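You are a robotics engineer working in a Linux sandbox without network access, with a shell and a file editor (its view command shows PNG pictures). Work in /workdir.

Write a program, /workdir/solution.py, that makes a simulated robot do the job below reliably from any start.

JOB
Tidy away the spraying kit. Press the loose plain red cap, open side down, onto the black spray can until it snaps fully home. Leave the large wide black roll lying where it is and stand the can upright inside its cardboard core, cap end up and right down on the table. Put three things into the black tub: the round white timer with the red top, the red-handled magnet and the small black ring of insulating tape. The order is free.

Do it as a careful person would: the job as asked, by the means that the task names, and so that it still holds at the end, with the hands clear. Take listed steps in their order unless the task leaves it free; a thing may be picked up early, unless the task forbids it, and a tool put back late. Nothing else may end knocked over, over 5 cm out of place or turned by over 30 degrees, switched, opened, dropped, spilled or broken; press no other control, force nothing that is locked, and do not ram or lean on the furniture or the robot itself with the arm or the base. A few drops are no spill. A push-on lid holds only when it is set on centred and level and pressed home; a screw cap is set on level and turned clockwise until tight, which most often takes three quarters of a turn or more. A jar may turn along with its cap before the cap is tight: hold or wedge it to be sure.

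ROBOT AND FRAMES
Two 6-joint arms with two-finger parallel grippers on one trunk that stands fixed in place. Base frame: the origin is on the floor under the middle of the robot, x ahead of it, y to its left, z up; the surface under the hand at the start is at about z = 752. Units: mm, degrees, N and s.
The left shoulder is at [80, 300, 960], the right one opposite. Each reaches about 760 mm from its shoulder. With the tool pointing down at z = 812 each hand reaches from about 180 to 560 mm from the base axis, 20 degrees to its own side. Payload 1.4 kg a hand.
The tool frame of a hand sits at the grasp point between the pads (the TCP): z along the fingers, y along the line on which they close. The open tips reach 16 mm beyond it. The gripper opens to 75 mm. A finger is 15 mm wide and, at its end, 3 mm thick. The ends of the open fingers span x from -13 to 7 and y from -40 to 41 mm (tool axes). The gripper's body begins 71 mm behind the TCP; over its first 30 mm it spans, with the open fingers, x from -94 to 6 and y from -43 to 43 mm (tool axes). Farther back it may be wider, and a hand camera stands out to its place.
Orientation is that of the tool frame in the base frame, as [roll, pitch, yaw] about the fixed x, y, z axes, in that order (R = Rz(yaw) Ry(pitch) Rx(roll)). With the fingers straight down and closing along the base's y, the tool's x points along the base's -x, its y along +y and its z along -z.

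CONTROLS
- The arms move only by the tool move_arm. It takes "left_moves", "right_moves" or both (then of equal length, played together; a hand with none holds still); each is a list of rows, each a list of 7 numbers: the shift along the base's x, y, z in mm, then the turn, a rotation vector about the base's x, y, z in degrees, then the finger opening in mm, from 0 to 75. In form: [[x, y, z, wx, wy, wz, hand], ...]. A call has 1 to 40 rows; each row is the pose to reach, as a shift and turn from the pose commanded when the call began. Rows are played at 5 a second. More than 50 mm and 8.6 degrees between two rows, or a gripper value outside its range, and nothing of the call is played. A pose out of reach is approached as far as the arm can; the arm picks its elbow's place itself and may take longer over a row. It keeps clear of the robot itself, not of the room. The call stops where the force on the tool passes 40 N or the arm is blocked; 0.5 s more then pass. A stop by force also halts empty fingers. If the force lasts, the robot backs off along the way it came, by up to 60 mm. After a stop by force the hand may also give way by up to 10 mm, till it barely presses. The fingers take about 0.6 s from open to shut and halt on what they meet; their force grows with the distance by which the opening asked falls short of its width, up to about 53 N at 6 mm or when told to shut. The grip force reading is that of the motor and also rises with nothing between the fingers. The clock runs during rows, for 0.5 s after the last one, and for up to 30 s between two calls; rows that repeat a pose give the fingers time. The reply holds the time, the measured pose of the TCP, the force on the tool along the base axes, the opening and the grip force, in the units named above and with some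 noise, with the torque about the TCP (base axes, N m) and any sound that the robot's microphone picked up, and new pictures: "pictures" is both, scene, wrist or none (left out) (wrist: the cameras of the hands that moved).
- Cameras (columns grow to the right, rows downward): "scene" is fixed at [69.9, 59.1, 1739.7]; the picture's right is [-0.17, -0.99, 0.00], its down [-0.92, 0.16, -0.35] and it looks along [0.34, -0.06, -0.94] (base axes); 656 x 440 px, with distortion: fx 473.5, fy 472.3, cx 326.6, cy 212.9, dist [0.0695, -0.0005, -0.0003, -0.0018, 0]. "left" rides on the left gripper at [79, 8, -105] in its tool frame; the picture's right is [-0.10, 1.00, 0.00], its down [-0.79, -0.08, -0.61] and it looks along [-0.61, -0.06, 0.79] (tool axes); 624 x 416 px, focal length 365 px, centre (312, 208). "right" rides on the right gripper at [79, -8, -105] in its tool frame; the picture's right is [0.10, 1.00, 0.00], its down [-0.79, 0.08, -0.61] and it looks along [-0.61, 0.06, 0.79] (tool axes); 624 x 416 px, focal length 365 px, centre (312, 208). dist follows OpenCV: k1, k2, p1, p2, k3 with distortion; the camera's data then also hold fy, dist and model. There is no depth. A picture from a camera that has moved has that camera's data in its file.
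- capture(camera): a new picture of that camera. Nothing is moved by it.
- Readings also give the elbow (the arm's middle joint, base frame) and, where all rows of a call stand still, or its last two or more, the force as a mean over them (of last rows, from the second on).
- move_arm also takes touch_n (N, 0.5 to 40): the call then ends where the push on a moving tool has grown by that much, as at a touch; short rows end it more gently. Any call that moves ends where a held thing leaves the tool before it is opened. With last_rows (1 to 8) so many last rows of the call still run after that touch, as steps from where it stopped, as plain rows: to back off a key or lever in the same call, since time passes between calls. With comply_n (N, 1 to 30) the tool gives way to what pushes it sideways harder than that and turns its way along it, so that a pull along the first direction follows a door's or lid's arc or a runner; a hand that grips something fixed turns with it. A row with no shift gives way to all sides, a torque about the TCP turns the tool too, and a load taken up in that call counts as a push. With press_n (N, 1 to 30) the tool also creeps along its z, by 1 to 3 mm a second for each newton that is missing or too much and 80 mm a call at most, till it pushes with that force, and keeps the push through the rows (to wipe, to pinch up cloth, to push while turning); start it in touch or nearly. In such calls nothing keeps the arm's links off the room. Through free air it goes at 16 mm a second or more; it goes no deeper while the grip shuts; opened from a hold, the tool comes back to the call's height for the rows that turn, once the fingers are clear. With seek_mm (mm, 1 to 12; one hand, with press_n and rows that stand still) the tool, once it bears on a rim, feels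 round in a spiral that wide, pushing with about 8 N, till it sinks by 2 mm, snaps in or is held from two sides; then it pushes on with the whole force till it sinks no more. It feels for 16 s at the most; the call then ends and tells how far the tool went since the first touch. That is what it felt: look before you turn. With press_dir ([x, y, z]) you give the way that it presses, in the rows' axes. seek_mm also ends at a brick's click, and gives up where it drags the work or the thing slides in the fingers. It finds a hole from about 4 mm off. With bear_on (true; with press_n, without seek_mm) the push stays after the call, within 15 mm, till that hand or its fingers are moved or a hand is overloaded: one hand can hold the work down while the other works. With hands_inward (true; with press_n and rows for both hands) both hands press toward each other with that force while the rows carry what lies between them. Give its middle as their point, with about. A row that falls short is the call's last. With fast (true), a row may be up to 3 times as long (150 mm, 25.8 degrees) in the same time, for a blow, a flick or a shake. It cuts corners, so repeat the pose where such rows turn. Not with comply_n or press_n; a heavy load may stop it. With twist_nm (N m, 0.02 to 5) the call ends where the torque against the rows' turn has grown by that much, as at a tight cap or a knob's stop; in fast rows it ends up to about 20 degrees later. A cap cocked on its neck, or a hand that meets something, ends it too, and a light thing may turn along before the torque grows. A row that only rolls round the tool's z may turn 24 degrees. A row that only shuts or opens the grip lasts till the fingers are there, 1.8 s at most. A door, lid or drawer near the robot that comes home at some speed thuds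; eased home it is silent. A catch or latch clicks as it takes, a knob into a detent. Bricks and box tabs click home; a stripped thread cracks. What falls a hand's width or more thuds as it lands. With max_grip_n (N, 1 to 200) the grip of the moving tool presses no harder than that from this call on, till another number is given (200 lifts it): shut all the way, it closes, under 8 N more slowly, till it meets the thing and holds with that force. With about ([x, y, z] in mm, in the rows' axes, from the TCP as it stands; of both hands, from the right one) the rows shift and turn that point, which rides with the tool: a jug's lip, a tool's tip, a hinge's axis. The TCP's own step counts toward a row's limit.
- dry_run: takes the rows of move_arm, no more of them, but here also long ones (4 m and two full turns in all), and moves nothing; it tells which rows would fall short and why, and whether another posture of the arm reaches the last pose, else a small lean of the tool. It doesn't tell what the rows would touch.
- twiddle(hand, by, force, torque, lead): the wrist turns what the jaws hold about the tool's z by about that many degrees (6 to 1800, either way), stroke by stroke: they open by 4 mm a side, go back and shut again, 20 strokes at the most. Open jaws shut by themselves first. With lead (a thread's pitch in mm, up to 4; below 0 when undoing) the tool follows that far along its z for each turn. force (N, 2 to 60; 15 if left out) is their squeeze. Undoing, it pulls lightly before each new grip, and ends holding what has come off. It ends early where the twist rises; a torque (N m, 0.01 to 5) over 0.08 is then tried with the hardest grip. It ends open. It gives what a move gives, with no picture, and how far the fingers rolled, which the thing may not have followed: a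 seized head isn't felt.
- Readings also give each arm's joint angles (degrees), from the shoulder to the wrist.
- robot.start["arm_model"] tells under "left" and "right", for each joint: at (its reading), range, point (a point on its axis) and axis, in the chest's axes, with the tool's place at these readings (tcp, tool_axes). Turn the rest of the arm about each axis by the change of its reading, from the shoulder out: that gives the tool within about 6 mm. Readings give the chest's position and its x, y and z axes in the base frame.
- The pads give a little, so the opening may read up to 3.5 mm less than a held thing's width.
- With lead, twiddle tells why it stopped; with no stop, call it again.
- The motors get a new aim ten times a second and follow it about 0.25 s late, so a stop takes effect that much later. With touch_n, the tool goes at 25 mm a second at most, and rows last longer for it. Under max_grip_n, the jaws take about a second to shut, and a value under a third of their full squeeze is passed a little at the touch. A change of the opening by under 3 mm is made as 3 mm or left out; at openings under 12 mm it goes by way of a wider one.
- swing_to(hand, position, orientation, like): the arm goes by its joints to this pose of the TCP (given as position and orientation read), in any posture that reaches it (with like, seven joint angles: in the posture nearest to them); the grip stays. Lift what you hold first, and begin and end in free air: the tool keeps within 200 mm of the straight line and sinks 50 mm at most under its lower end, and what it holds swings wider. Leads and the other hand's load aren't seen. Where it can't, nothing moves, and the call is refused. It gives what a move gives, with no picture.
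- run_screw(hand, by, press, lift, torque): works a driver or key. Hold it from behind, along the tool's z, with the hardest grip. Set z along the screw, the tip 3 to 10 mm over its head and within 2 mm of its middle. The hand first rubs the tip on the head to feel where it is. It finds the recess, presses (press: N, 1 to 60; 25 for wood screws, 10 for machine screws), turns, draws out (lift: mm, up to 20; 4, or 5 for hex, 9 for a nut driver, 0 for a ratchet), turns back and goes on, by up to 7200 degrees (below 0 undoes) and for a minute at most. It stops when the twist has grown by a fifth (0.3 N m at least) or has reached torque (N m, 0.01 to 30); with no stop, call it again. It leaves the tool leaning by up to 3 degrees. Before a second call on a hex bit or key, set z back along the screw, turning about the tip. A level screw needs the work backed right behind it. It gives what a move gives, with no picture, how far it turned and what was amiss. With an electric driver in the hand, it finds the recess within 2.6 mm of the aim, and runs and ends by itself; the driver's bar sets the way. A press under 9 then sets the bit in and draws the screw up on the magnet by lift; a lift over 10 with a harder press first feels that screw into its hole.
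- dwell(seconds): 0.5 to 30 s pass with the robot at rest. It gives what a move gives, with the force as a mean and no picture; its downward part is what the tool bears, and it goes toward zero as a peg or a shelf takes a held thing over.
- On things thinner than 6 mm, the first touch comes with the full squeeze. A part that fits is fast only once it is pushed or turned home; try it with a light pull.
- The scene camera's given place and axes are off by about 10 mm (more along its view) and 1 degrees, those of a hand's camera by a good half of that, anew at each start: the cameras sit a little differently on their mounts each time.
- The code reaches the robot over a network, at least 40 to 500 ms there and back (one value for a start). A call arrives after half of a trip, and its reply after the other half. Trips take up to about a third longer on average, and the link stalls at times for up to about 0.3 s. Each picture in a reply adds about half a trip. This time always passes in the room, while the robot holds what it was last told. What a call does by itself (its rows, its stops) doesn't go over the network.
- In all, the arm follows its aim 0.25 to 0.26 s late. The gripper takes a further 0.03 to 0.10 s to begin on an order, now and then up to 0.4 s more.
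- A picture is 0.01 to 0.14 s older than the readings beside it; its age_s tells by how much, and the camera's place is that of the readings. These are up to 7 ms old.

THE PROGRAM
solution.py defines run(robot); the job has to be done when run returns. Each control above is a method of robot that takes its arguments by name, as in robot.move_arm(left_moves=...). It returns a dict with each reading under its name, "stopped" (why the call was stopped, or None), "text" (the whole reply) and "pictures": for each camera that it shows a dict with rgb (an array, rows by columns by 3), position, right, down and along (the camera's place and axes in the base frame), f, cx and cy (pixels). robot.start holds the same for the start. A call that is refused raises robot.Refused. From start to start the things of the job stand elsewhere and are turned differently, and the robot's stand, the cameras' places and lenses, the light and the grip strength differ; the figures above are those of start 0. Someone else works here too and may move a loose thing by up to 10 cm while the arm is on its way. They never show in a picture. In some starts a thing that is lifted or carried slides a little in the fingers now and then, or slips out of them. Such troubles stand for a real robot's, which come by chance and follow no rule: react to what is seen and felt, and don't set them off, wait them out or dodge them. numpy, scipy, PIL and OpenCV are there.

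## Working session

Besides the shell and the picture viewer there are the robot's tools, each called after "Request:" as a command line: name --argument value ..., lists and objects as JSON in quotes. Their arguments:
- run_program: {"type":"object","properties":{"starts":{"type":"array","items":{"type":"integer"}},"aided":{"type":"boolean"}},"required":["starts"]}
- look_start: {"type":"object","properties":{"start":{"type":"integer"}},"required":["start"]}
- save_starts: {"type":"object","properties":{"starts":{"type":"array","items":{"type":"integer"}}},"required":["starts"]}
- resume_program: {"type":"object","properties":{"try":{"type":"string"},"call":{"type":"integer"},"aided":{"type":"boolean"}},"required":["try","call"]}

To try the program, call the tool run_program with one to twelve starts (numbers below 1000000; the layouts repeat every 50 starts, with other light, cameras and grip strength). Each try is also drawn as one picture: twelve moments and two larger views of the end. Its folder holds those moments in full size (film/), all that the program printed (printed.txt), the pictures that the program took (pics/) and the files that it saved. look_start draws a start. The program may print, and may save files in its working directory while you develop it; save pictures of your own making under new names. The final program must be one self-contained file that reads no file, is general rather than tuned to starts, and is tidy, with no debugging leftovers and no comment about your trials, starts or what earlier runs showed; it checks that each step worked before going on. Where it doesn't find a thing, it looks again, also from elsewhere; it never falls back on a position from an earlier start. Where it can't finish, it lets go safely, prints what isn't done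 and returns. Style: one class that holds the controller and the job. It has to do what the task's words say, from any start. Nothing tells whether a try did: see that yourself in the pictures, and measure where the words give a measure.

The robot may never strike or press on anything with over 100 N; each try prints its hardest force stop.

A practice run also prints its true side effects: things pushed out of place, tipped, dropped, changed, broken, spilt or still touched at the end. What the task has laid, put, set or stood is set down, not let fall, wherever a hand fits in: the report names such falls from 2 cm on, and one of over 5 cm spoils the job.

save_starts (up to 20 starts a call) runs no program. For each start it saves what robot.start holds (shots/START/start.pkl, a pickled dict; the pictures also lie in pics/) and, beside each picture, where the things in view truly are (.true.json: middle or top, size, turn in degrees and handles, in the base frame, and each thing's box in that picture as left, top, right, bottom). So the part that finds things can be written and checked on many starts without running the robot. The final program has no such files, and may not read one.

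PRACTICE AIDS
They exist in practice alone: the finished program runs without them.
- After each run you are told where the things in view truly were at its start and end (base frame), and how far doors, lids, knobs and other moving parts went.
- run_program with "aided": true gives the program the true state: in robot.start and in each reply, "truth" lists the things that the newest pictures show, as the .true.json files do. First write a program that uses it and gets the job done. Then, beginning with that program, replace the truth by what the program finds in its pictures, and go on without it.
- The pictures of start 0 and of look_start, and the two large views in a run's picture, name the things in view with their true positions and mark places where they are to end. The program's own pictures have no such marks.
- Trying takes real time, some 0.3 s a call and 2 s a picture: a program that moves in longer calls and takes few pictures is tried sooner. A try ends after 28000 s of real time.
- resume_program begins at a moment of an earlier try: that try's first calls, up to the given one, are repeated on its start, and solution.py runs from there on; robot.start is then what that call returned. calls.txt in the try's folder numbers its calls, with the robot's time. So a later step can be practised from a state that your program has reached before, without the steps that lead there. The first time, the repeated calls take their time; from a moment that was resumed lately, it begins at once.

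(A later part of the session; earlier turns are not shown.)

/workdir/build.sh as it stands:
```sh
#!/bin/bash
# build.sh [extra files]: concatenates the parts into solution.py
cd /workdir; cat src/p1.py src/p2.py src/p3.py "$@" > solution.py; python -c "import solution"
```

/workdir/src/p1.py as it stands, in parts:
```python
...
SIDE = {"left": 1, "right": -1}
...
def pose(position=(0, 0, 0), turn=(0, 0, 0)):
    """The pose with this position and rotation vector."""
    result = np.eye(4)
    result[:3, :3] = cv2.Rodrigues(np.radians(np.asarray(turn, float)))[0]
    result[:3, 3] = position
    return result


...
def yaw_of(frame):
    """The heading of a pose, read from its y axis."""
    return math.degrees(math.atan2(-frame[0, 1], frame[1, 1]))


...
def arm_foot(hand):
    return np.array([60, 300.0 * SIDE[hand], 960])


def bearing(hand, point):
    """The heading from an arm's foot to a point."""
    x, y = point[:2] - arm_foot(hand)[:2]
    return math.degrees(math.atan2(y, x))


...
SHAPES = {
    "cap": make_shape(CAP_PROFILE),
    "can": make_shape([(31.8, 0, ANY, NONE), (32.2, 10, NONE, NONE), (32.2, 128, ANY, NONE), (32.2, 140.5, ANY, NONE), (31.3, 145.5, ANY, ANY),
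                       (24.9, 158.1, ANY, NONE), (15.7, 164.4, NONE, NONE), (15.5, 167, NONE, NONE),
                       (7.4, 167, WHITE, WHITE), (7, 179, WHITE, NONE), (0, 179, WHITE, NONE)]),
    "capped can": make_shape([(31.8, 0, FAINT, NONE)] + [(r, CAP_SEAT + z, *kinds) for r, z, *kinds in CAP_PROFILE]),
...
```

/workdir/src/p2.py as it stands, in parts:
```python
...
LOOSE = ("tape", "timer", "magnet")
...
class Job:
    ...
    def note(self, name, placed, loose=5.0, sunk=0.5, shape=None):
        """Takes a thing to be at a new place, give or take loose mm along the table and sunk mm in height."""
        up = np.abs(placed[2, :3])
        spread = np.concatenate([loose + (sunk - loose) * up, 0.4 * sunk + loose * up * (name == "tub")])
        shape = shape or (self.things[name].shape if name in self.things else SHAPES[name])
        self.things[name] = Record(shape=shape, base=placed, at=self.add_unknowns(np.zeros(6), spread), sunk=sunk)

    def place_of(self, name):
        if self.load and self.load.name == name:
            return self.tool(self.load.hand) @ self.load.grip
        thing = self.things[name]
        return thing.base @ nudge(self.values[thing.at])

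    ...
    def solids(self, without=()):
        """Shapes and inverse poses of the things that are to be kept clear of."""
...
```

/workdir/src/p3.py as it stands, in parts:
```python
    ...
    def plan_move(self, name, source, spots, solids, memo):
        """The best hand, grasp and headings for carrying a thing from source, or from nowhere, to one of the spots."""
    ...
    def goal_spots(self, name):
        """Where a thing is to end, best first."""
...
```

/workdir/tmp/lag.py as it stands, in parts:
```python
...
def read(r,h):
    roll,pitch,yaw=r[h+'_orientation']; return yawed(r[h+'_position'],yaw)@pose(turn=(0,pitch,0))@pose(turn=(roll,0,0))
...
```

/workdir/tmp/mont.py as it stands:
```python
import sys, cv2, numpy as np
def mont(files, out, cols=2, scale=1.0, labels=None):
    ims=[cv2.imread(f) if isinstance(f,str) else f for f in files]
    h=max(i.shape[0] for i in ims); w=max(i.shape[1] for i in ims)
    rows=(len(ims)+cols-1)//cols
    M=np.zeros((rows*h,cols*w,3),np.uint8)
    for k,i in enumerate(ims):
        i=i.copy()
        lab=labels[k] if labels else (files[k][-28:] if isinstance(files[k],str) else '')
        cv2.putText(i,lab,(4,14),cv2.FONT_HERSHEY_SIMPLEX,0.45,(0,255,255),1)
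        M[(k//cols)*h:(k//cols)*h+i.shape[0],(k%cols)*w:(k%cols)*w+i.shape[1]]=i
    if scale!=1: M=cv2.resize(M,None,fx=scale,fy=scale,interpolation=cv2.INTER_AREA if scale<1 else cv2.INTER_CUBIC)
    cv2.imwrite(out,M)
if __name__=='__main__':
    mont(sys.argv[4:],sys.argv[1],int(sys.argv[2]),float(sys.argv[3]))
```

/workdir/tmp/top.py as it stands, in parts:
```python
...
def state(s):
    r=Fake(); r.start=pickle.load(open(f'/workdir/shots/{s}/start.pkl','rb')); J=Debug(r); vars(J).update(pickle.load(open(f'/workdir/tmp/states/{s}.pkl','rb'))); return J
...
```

```bash
cd /workdir; cat src/dbg.py; cat tmp/t_flow.py; cat tmp/sub.py; cat tmp/top.py
```

```text
import os, pickle, time
np.set_printoptions(suppress=True, linewidth=200, precision=1)
TRUE = {'lid': 'cap', 'kitchen timer': 'timer', 'insulating tape': 'tape', 'duct tape': 'roll', 'pick-up magnet': 'magnet', 'spray can': 'can', 'plastic tub': 'tub'}


def overlay(picture, edges_at, placed, colour):
    if not hasattr(picture, 'drawn'):
        picture.drawn = np.ascontiguousarray(np.clip(215 * picture.rgb[..., ::-1] ** 0.8, 0, 255).astype(np.uint8))
        picture.drawn[~picture.free, 0] |= 64
    share = edges_at.share
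    for u, v in np.round(project(picture, carry(placed, edges_at(placed).points))).astype(int):
        picture.drawn[v, u] = colour
    edges_at.share = share


class Debug(Job):
    def __init__(self, robot):
        self.log = open('log.txt', 'w'); self.count = 0; self.t0 = time.time(); self.line = []; self.last = None
        super().__init__(robot)

    def say(self, *a):
        print('%5.1f' % self.readings['clock'], *a, file=self.log, flush=True)

    def trace(self, kind, *a):
        if kind in ('track', 'load'):
            source, name, share, fit, picture, edges_at, expected = a
            if share > 0.05:
                overlay(picture, edges_at, expected, (255, 0, 255))
                if fit: overlay(picture, edges_at, fit.placed, (0, 255, 0))
                self.line.append('%s %.1f/%.2f' % (name, share, fit.score if fit else 0) + (' d%s' % parts(inverse(self.load.grip) @ self.mounts[source] @ fit.placed) if kind == 'load' and fit else ''))
        elif kind == 'glide':
            hand, goal, reply = a; t = self.tool(hand)
            extra = [l[:70] for l in reply['text'].split('\n') if not l.startswith(('left', 'right', 'chest', 'move_arm', 'clock', 'stopped')) or 'short' in l]
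            self.say('  g', hand[0], goal[:3, 3].round(), 'miss', np.r_[t[:3, 3] - goal[:3, 3], parts(inverse(goal) @ t)[3:]], 'F', reply[hand + '_wrist_force'], 'o', reply[hand + '_opening'], (reply['stopped'] or '')[:60], *extra)
        elif kind == 'plan':
            p = a[0]; self.say('PLAN', p.name, p.hand, 'tilt %.0f' % np.degrees(np.arccos(-p.grasp.tool[2, 2])), 'at', p.grasp.tool[:3, 3], 'w', p.grasp.width, *([] if p.source is None else ['from', p.source.round(), 'hd %.0f gap %.0f' % (p.take.heading, p.take.gap)]), '->', p.spot.host, p.spot.offset.round(), 'hd %.0f gap %.0f' % (p.leave.heading, p.leave.gap), 'score %.1f' % p.score)
        elif kind == 'slide':
            p = a[0]; self.say('SLIDE', p.hand, 'tilt %.0f' % np.degrees(np.arccos(-p.grasp.tool[2, 2])), 'at', p.grasp.tool[:3, 3], 'from', self.place_of('tub')[:2, 3], 'to', p.end[:2, 3], 'score %.1f' % p.score)
        elif kind == 'map':
            im = np.dstack([a[0] * 255, np.minimum(self.open_table * 3, 255), a[0] * 0]).astype(np.uint8)
            for c in self.spare_spots: im[tuple(((c[:2] - MAP_CORNER) / MAP_CELL).astype(int))] = (0, 0, 255)
            cv2.imwrite('map.png', im[::-1, ::-1])
        elif kind == 'search':
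            self.say(kind, a[0], *['%d,%d:%.2f' % (*p, v) for p, v in a[1]])
        else:
            self.say(kind, *a)

    def look(self, source):
        self.line = []; before = dict(self.things); old = {n: self.place_of(n) for n in self.things}
        seen = super().look(source); self.count += 1; picture = self.newest[source][0]
        if hasattr(picture, 'drawn'): cv2.imwrite('v%02d_%s.jpg' % (self.count, source), picture.drawn, [cv2.IMWRITE_JPEG_QUALITY, 92])
        self.say('LOOK', self.count, source, '; '.join(self.line), 'MISSED' * (False in seen.values()), *[n for n, v in seen.items() if v is False], *['MOVED %s %s' % (n, (self.place_of(n) - old[n])[:3, 3]) for n in before if apart(old[n], self.place_of(n)) > 2 or self.things[n] is not before[n]])
        return seen

    def set_fingers(self, hand, opening, *a):
        super().set_fingers(hand, opening, *a)
        self.say('  fingers', hand[0], opening, '->', self.readings[hand + '_opening'], 'grip', self.readings[hand + '_grasp_force'])

    def survey(self):
        super().survey()
        self.say('SURVEY', {n: self.place_of(n)[:3, 3].round().astype(int).tolist() for n in self.things}, 'real %.0f cpu %.0f s, call %d' % (time.time() - self.t0, time.process_time(), self.robot.calls))
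        pickle.dump({k: v for k, v in vars(self).items() if k not in ('robot', 'log', 't0')}, open('state%d.pkl' % self.robot.calls, 'wb'))


class Counted:
    def __init__(self, robot):
        self.robot, self.start, self.calls = robot, robot.start, 0

    def __getattr__(self, name):
        if name == 'Refused':
            return self.robot.Refused
        def call(**kw):
            self.calls += 1; t = time.time(); r = getattr(self.robot, name)(**kw)
            with open('calls.pkl', 'ab') as f: pickle.dump((self.calls, name, kw, {k: v for k, v in r.items() if k != 'pictures'}, time.time() - t), f)
            return r
        return call


RESUME = None


def run(robot):
    robot = Counted(robot)
    if RESUME:
        state = pickle.load(open('/workdir/runs/%s/state%d.pkl' % RESUME, 'rb'))
        robot.start = {**robot.start, 'pictures': {hand: state['finger_shots'][hand][0] for hand in SIDE}}
        robot.calls = RESUME[1]
    job = Debug(robot)
    if RESUME:
        vars(job).update(state)
    job.run()
"""Kinematic dry flow of the whole job on cached layouts."""
import sys; sys.path.insert(0,'/workdir/tmp')
from top import *
def flow(s):
    r=Fake(); r.start=pickle.load(open(f'/workdir/shots/{s}/start.pkl','rb')); J=Debug(r); st=pickle.load(open(f'/workdir/tmp/states/{s}.pkl','rb'))
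    for k in ('mean','spread','values','covariance','things','open_table','spare_spots','calibrated'): setattr(J,k,st[k])
    out=[]; t0=time.time(); lanes=[]; tl=lambda p:np.degrees(np.arccos(-p.grasp.tool[2,2])); im=None
    def carry_out(p):
        out.append('%s%s %s%.0f %.0f'%(p.name[:3],'' if p.spot.host else '~',p.hand[0],tl(p),p.score)); J.relays[p.name]+=p.spot.host is None
        J.note(p.name,pose(p.spot.position))
        if p.spot.host=='tub': J.stow(p.name)
        if p.spot.host=='can': del J.things['cap']; J.capped=J.snapped=True; J.note('can',J.place_of('can'),shape=SHAPES['capped can'])
    def slide(p):
        if J.tub_home is None: J.tub_home=J.place_of('tub')
        ease=min(joint_room(J.posture(p.hand,f@p.grasp.tool)) for f in (p.end,J.place_of('tub')))
        out.append('SLIDE %s%.0f%s %.0fmm e%.0f %.0f'%(p.hand[0],tl(p),'c'*(p.grasp.cost>0.06*tl(p)+1),apart(p.end,J.place_of('tub')),ease,p.score)); lanes.append(top(J,[(p.lane[:,:3],(0,180,180))]))
        J.note('tub',p.end)
    J.carry_out=carry_out; J.slide=slide
    for _ in range(14):
        if not J.next_step(): break
    print(s,', '.join(out),'LEFT' ,[n for n in HOSTS if not J.is_done(n) and n in J.things],'%.0fs'%(time.time()-t0),flush=True)
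    if lanes: cv2.imwrite(f'lane{s}.png',lanes[0])
for s in eval(sys.argv[1]): flow(s)
def sub(f, a, b):
    f='/workdir/src/'+f; s=open(f).read(); assert s.count(a)==1, (f,a,s.count(a)); open(f,'w').write(s.replace(a,b))
def between(f, a, b, new):
    f='/workdir/src/'+f; s=open(f).read(); i=s.index(a); j=s.index(b,i+1); open(f,'w').write(s[:i]+new+s[j:])
import sys; sys.path.insert(0,'/workdir/tmp')
from t_plan import *
from mont import mont
def state(s):
    r=Fake(); r.start=pickle.load(open(f'/workdir/shots/{s}/start.pkl','rb')); J=Debug(r); vars(J).update(pickle.load(open(f'/workdir/tmp/states/{s}.pkl','rb'))); return J
COL={'tub':(0,0,0),'roll':(90,90,90),'cap':(0,0,255),'timer':(0,140,255),'tape':(200,0,0),'can':(0,150,0),'magnet':(255,0,255)}
def px(p): return np.round(np.stack([(520-np.asarray(p)[...,1])*0.35,(950-np.asarray(p)[...,0])*0.35],-1)).astype(np.int32)
def top(J,extra=()):
    u,v=np.meshgrid(np.arange(364),np.arange(322)); P=np.stack([950-v/0.35,520-u/0.35,0*u],-1).reshape(-1,3)
    g=J.clutter_gap(P).reshape(322,364); im=np.where(g[...,None]<3,np.uint8([190,170,150]),np.uint8([255,255,255])).astype(np.uint8).copy()
    for p in J.spare_spots: im[tuple(px(p)[::-1].clip(0,321))]=(0,200,0)
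    for h in SIDE:
        for r in (8,610): cv2.circle(im,tuple(px(arm_foot(h)).tolist()),int(r*0.35),(200,200,0),1)
    for n,t in J.things.items():
        pts=carry(J.place_of(n),ring_points(t.shape,t.shape.radius,0)); cv2.polylines(im,[cv2.convexHull(px(pts))],True,COL[n],2)
    for pts,c in extra:
        for p in px(pts): cv2.circle(im,tuple(p.tolist()),0,c,1)
    return im
if __name__=='__main__':
    S=eval(sys.argv[1]); mont([top(state(s)) for s in S],'/workdir/tmp/m.png',4,1,[str(s) for s in S])
```

```bash
cd /workdir; ./build.sh src/dbg.py; cd tmp; sed -i "s/'c'\*(p.grasp.cost>0.06\*tl(p)+1)/'c'*int(p.grasp.cost>0.06*tl(p)+1)/" t_flow.py; export OPENBLAS_NUM_THREADS=1; (timeout 570 python t_flow.py "[1,4,35,34,23,33,26,7,11,20,25,22]" > a.txt 2>&1 &) ; timeout 570 python t_flow.py "[6,32,30,36,37,18,39,19,3,14,9,29]" > b.txt 2>&1; sleep 5; cat a.txt b.txt
```

```text
1 cap r25 10, tim~ l40 12, SLIDE l65 165mm e32 11, tap l35 7, tim l40 11, mag~ r25 -2, mag l40 1, SLIDE l60 153mm e35 14, can r55 13 LEFT [] 51s
4 cap r25 10, SLIDE l60 162mm e35 14, tap l30 7, mag r50 7, SLIDE l55 150mm e37 17, SLIDE l55 150mm e37 17, SLIDE l55 150mm e37 17, SLIDE l55 150mm e37 17, SLIDE l55 150mm e37 17, SLIDE l55 150mm e37 17, SLIDE l55 150mm e37 17, SLIDE l55 150mm e37 17, SLIDE l55 150mm e37 17, SLIDE l55 150mm e37 17 LEFT ['timer', 'tub', 'can'] 51s
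35 cap r25 11, SLIDE l60 136mm e49 13, tap l30 5, tim l35 9, mag~ r20 -10, mag l50 -6, SLIDE l46 124mm e36 17, can r25 15 LEFT [] 57s
34 cap l20 12, SLIDE l46 169mm e35 2, tap l35 7, tim l45 10, mag~ r45 -1, mag l30 3, SLIDE l46 157mm e35 3, can r25 15 LEFT [] 50s
23 cap l20 12, tap~ l20 14, SLIDE l46 141mm e37 21, tap l35 6, mag~ r45 4, mag l35 8, SLIDE l46 129mm e42 21, SLIDE l46 134mm e42 21, can r40 14 LEFT ['timer', 'tub'] 41s
33 cap l25 10, SLIDE l50 101mm e34 22, tap l30 6, tim l40 8, SLIDE l50 89mm e42 23, SLIDE l41 143mm e41 24, mag~ r60 -12, mag l50 -9, SLIDE l41 140mm e39 24, can r50 13 LEFT [] 55s
26 cap r15 13, SLIDE l41 120mm e35 20, tap l35 7, tim l40 12, mag r35 4, SLIDE l36 108mm e34 22, can r40 14 LEFT [] 27s
7 cap r25 9, SLIDE l41 89mm e37 21, tap l35 6, tim l40 8, mag~ r30 1, mag l25 5, SLIDE l36 77mm e38 25, can r50 13 LEFT [] 43s
11 cap l15 13, SLIDE l36 63mm e38 24, tap l30 5, tim l35 10, mag l50 -9, SLIDE l36 51mm e40 28, can r20 15 LEFT [] 45s
20 cap r15 13, SLIDE l46 76mm e59 8, tap l40 6, tim~ l35 9, tim r40 12, mag~ r30 0, mag l35 3, SLIDE l31 64mm e38 11, can r45 14 LEFT [] 50s
25 cap r15 13, SLIDE r41 70mm e55 6, tap r35 7, tim l50 11, mag r35 2, SLIDE r26 58mm e42 9, can r20 15 LEFT [] 37s
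6 cap r30 9, tim~ l30 13, can r45 13, SLIDE l70 198mm e34 -6, tap~ l20 4, tap r35 6, tim l50 11, mag r35 3, SLIDE l65 186mm e34 -5 LEFT [] 60s
32 cap r20 12, tim~ l20 14, SLIDE l55 140mm e39 17, tap l35 6, tim l40 12, mag~ r25 5, mag l35 8, SLIDE l50 128mm e36 19, can r35 14 LEFT [] 48s
30 cap l30 9, SLIDE l55 126mm e13 3, tap l35 7, tim l40 11, mag l45 -1, SLIDE l46 114mm e36 7, can r60 13 LEFT [] 24s
36 cap r15 13, tim~ l50 12, SLIDE r55 170mm e38 14, tap l35 6, tim l40 12, mag~ r20 -5, mag l40 -2, SLIDE r55 158mm e42 14, can r45 14 LEFT [] 39s
37 cap l15 13, SLIDE l55 112mm e36 18, tap l30 6, tim l35 12, mag~ r35 -3, mag l35 1, SLIDE l50 100mm e36 20, can r30 14 LEFT [] 39s
18 cap r15 13, SLIDE l50 103mm e39 23, tap l35 7, tim l40 10, mag r45 2, SLIDE l36 91mm e38 26, can r20 15 LEFT [] 47s
39 cap r20 12, SLIDE l41 97mm e39 25, tap l35 7, tim r50 11, mag~ r20 -1, mag l35 2, SLIDE l36 85mm e36 26, can r45 14 LEFT [] 36s
19 cap l30 9, SLIDE l50 99mm e36 11, tap l25 7, tim l45 10, mag~ r20 -3, mag l30 0, SLIDE l36 87mm e38 11, can r45 14 LEFT [] 40s
3 cap r20 12, SLIDE r36 73mm e55 3, tap r35 7, tim l50 11, mag r35 3, SLIDE r26 61mm e35 4, can r20 15 LEFT [] 30s
14 cap r15 13, SLIDE l31 54mm e36 28, tap l35 6, tim l40 9, mag~ r20 1, mag l25 5, SLIDE l31 42mm e37 28, can r20 15 LEFT [] 45s
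9 cap l15 13, tim~ l20 14, SLIDE l41 52mm e38 27, tap l30 5, tim l35 12, mag~ r35 5, mag l40 8, SLIDE l36 40mm e35 28, can r65 12 LEFT [] 63s
29 cap r15 13, SLIDE l26 74mm e38 27, tap l35 7, tim l40 11, mag~ r25 -2, mag l40 1, SLIDE l26 62mm e43 28, can r25 15 LEFT [] 43s
```

```bash
cd /workdir/tmp; cat a.txt | tail -2; export OPENBLAS_NUM_THREADS=1; python top.py "[4,23,35,33,11,36,6,1]"; cat t_plan.py; cat t_tub.py | head -40
```

```text
25 cap r15 13, SLIDE r41 70mm e55 6, tap r35 7, tim l50 11, mag r35 2, SLIDE r26 58mm e42 9, can r20 15 LEFT [] 37s
22 cap r20 11, SLIDE l26 38mm e44 15, tap l40 6, tim l50 5, mag r40 3, can r60 13 LEFT [] 53s
import sys,pickle,time,os; sys.path.insert(0,'/workdir'); sys.path.insert(0,'/workdir/tmp'); os.chdir('/workdir/tmp')
from solution import *
from t_scene import true_things, truth
class Fake:
    def capture(s,camera): return {'pictures':{camera:s.start['pictures'][camera]}}
def load(s):
    r=Fake(); r.start=pickle.load(open(f'/workdir/shots/{s}/start.pkl','rb')); J=Debug(r); J.look('scene'); J.find_missing(*J.newest['scene'],1); T=true_things(s); notes=[]
    for n in J.missing():
        notes.append('no '+n)
        if n in T: J.note(n,yawed([*T[n],TABLE],truth(s)['plastic tub']['yaw']))
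    for n in T:
        if math.dist(T[n],J.place_of(n)[:2,3])>45: notes.append('WRONG '+n)
    J.map_clutter(*J.newest['scene']); J.calibrated=set(SIDE)
    return J,notes
if __name__=='__main__':
  for s in eval(sys.argv[1]):
    t0=time.time(); J,out=load(s); os.replace('map.png',f'map{s}.png')
    for n in ('cap','tape','timer','magnet','can'):
        if n not in J.things or n=='can' and 'roll' not in J.things: continue
        for k in range(3):
            p=J.plan(n)
            if not p: out.append(n+' NONE'); break
            out.append('%s %s%.0f%s %.0f'%(n[:3],p.hand[0],np.degrees(np.arccos(-p.grasp.tool[2,2])),'' if p.spot.host else '~',p.score)); J.relays[n]+=1
            J.note(n,pose(p.spot.position))
            if p.spot.host: break
        if n=='cap': del J.things['cap']; J.capped=True; J.note('can',J.place_of('can'),shape=SHAPES['capped can'])
    print(s,'tub %.0f'%min(math.dist(arm_foot(h)[:2],J.place_of('tub')[:2,3]) for h in SIDE),', '.join(out),'%.0fs'%(time.time()-t0),flush=True)
import sys; sys.path.insert(0,'/workdir/tmp')
from t_plan import *
import copy
os.makedirs('states',exist_ok=True)
for s in eval(sys.argv[1]):
    J,out=load(s); t=truth(s).get('plastic tub')
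    T=true_things(s)
    for n in T: J.note(n,yawed([*T[n],TABLE],t['yaw'] if n=='tub' else 0))
    J.newest={}; pickle.dump({k:v for k,v in vars(J).items() if k not in('robot','log')},open(f'states/{s}.pkl','wb'))
    os.replace('map.png',f'map{s}.png')
    P=J.place_of('tub'); h=min(SIDE,key=lambda h:math.dist(arm_foot(h)[:2],P[:2,3]))
    o=[]
    for n in ('tape','timer','magnet'):
        if n not in J.things: continue
        solids=[x for x in J.solids([n,'cap','can']+[m for m in LOOSE if not J.in_tub(m)])]; best=None; memo={}
        for g,hand in itertools.product(grasps(n),SIDE):
            for spot in J.goal_spots(n):
                if best and best[0]>=15-g.cost-spot.cost: break
                l=J.reach(hand,g,spot.position+(0,0,8),g.leave,spot.lift-8,solids,memo)
                if l and (not best or l.score-g.cost-spot.cost>best[0]): best=(l.score-g.cost-spot.cost,g,hand,spot,l)
        if not best: o.append(n+' NONE'); break
        o.append('%s %s%.0f w%d gap%.0f s%.0f'%(n,best[2][0],np.degrees(np.arccos(-best[1].tool[2,2])),best[1].width,best[4].gap,best[0])); J.note(n,pose(best[3].position))
    print(s,h[0],'D %.0f/%.0f yaw %.0f'%(*sorted(math.dist(arm_foot(k)[:2],P[:2,3]) for k in SIDE),(yaw_of(P)-bearing(h,P[:3,3])+90)%180-90),', '.join(o),out,flush=True)
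```

View /workdir/tmp/m.png

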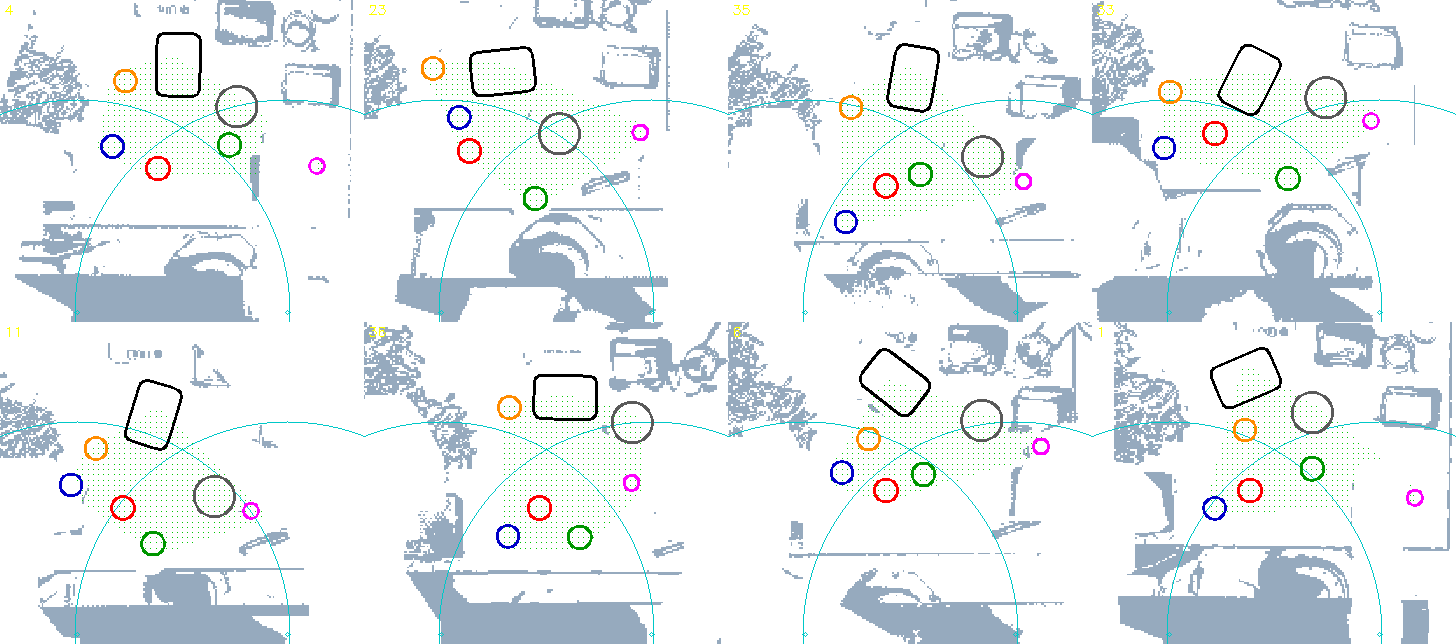

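```bash
cd /workdir/tmp; export OPENBLAS_NUM_THREADS=1; python - <<'E'
s=open('t_flow.py').read()
s=s.replace("""p.hand[0],tl(p),p.score)); J.relays""","""p.hand[0],tl(p),p.score)+(' [%s g%.0f/%.0f sw%.0f D%.0f]'%(p.spot.offset[:2].round().astype(int),p.take.gap,p.leave.gap,p.leave.heading-bearing(p.hand,p.spot.position),math.dist(p.spot.position[:2],arm_foot(p.hand)[:2])) if p.spot.host=='tub' else '')); J.relays""")
open('t_flow.py','w').write(s)
E
(timeout 570 python t_flow.py "[35,33,11,36,34]" > a.txt 2>&1 &) ; timeout 570 python t_flow.py "[1,37,30,19,27,21]" > b.txt 2>&1; sleep 10; cat a.txt b.txt
```

```text
35 cap r25 11, SLIDE l60 136mm e49 13, tap l30 5 [[16  0] g9/6 sw0 D585], tim l35 9 [[16  0] g14/14 sw-36 D585], mag~ r20 -10, mag l50 -6 [[-40  16] g6/3 sw-24 D643], SLIDE l46 124mm e36 17, can r25 15 LEFT [] 53s
33 cap l25 10, SLIDE l50 101mm e34 22, tap l30 6 [[-16   0] g10/8 sw12 D584], tim l40 8 [[-16   0] g29/14 sw48 D584], SLIDE l50 89mm e42 23, SLIDE l41 143mm e41 24, mag~ r60 -12, mag l50 -9 [[48  8] g27/3 sw24 D648], SLIDE l41 140mm e39 24, can r50 13 LEFT [] 59s
11 cap l15 13, SLIDE l36 63mm e38 24, tap l30 5 [[-16   0] g18/7 sw24 D584], tim l35 10 [[-16   0] g18/12 sw0 D584], mag l50 -9 [[ 40 -16] g16/3 sw-36 D641], SLIDE l36 51mm e40 28, can r20 15 LEFT [] 49s
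36 cap r15 13, tim~ l50 12, SLIDE r55 170mm e38 14, tap l35 6 [[16  0] g17/8 sw-12 D606], tim l40 12 [[16  0] g43/14 sw0 D606], mag~ r20 -5, mag l40 -2 [[-48 -16] g55/10 sw36 D568], SLIDE r55 158mm e42 14, can r45 14 LEFT [] 56s
1 cap r25 10, tim~ l40 12, SLIDE l65 165mm e32 11, tap l35 7 [[16  0] g17/8 sw0 D611], tim l40 11 [[16  0] g34/14 sw12 D611], mag~ r25 -2, mag l40 1 [[-40  -8] g16/13 sw-36 D568], SLIDE l60 153mm e35 14, can r55 13 LEFT [] 44s
37 cap l15 13, SLIDE l55 112mm e36 18, tap l30 6 [[16  0] g16/8 sw12 D598], tim l35 12 [[16  0] g20/14 sw0 D598], mag~ r35 -3, mag l35 1 [[-48  16] g16/10 sw0 D592], SLIDE l50 100mm e36 20, can r30 14 LEFT [] 39s
30 cap l30 9, SLIDE l55 126mm e13 3, tap l35 7 [[-16   0] g17/8 sw0 D609], tim l40 11 [[-16   0] g18/14 sw12 D609], mag l45 -1 [[40  8] g24/11 sw-48 D571], SLIDE l46 114mm e36 7, can r60 13 LEFT [] 29s
19 cap l30 9, SLIDE l50 99mm e36 11, tap l25 7 [[16  0] g17/8 sw0 D566], tim l45 10 [[16  0] g16/13 sw12 D566], mag~ r20 -3, mag l30 0 [[-48  16] g12/10 sw12 D570], SLIDE l36 87mm e38 11, can r45 14 LEFT [] 32s
27 cap l25 11, SLIDE l21 25mm e38 30, tap l35 7 [[16  0] g12/8 sw0 D613], tim l40 9 [[16  0] g17/12 sw12 D613], mag l40 2 [[-40  -8] g58/13 sw-36 D564], can r40 14 LEFT [] 51s
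21 cap l20 11, tap l40 2 [[32 -8] g11/7 sw12 D627], tim l45 8 [[26 -2] g20/14 sw24 D623], mag l45 9 [[-40   8] g18/13 sw12 D629], can r60 13 LEFT [] 30s
```

```bash
cd /workdir/tmp; export OPENBLAS_NUM_THREADS=1; cat > t_pack.py <<'E'
import sys; sys.path.insert(0,'/workdir/tmp')
from top import *
def packing(self):
    res=[]
    for first,end in itertools.product(("tape","magnet"),(-1,1)):
        plans=[]
        for name in dict.fromkeys((first,*LOOSE)):
            spots=[s for s in self.goal_spots(name) if name!=first or s.offset[0]*end>0]
            plan=self.plan_move(name,None,spots,self.solids([*LOOSE,'cap','can']),{})
            if not plan: break
            plans.append(plan); self.stowed[name]=Record(shape=SHAPES[name],base=pose(plan.spot.offset))
        self.stowed={}
        res.append((sum(min(p.score,9) for p in plans)-20*(3-len(plans)),' '.join('%s%s%d:%.0f'%(p.name[:2],p.hand[0],p.spot.offset[0],p.score) for p in plans)))
    return res
for s in eval(sys.argv[1]):
    J=state(s); P=J.place_of('tub'); h=min(SIDE,key=lambda h:math.dist(arm_foot(h)[:2],P[:2,3])); D=math.dist(arm_foot(h)[:2],P[:2,3])
    J.things.pop('roll',None); o=[]; t0=time.time()
    for span in (640,600,570,540):
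        Q=P.copy(); Q[:2,3]=arm_foot(h)[:2]+(P[:2,3]-arm_foot(h)[:2])*span/D; J.note('tub',Q)
        r=packing(J); b=max(r); o.append('%d: %.0f (%s) A%.0f'%(span,b[0],b[1],max(r[:2])[0]))
    print(s,'D%.0f y%.0f'%(D,(yaw_of(P)-bearing(h,P[:3,3])+90)%180-90),' | '.join(o),'%.0fs'%(time.time()-t0),flush=True)
E
(timeout 570 python t_pack.py "[35,33,11,36]" > a.txt 2>&1 &) ; timeout 570 python t_pack.py "[1,37,30,19]" > b.txt 2>&1; sleep 20; cat a.txt b.txt
```

```text
35 D730 y-34 640: 9 (tar-16:1 tir-16:5 mar40:3) A9 | 600: 19 (mar-40:9 tar16:2 tir22:8) A19 | 570: 23 (mar40:11 tar-24:5 tir-24:11) A18 | 540: 23 (mal40:10 tar-24:5 tir-24:12) A19 108s
33 D701 y-8 640: 12 (tal16:4 til16:4 mal-40:4) A12 | 600: 21 (mal-40:11 tal24:4 til24:7) A18 | 570: 24 (mal-40:11 tal24:6 til24:9) A20 | 540: 24 (mal-40:12 tal24:6 til24:10) A21 81s
11 D663 y2 640: 12 (tal16:3 til16:5 mal-40:4) A12 | 600: 21 (mal-40:11 tal24:3 til24:9) A18 | 570: 24 (mal-40:11 tal24:6 til24:10) A20 | 540: 24 (mal-40:12 tal24:6 til24:11) A20 87s
1 D763 y-50 640: 6 (tal16:-1 til16:8 mal-40:-1) A6 | 600: 22 (mal-40:10 tal32:4 til26:9) A17 | 570: 24 (mal-40:11 tal32:6 til26:10) A23 | 540: 25 (mal-40:11 tal24:7 til24:12) A24 86s
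37 D702 y-87 640: 15 (tal32:-2 til26:8 mal-40:10) A15 | 600: 23 (mal-40:11 tal32:5 til26:10) A15 | 570: 25 (tal24:7 til24:12 mal-40:9) A25 | 540: 25 (mal40:11 tal-24:7 til-24:12) A19 66s
30 D726 y-55 640: 5 (tal-16:-2 tir-16:9 mal40:-2) A5 | 600: 19 (mal-40:10 tal32:1 tir26:9) A17 | 570: 25 (tal-24:7 til-24:12 mal40:9) A25 | 540: 25 (tal-24:7 til-24:12 mal40:9) A25 74s
19 D667 y-77 640: 14 (mal-40:10 tal24:-3 til24:7) A5 | 600: 23 (mal-40:11 tal24:5 til24:10) A15 | 570: 25 (mal-40:11 tal32:7 til26:10) A25 | 540: 25 (mal40:11 tal-24:7 til-24:13) A20 83s
```

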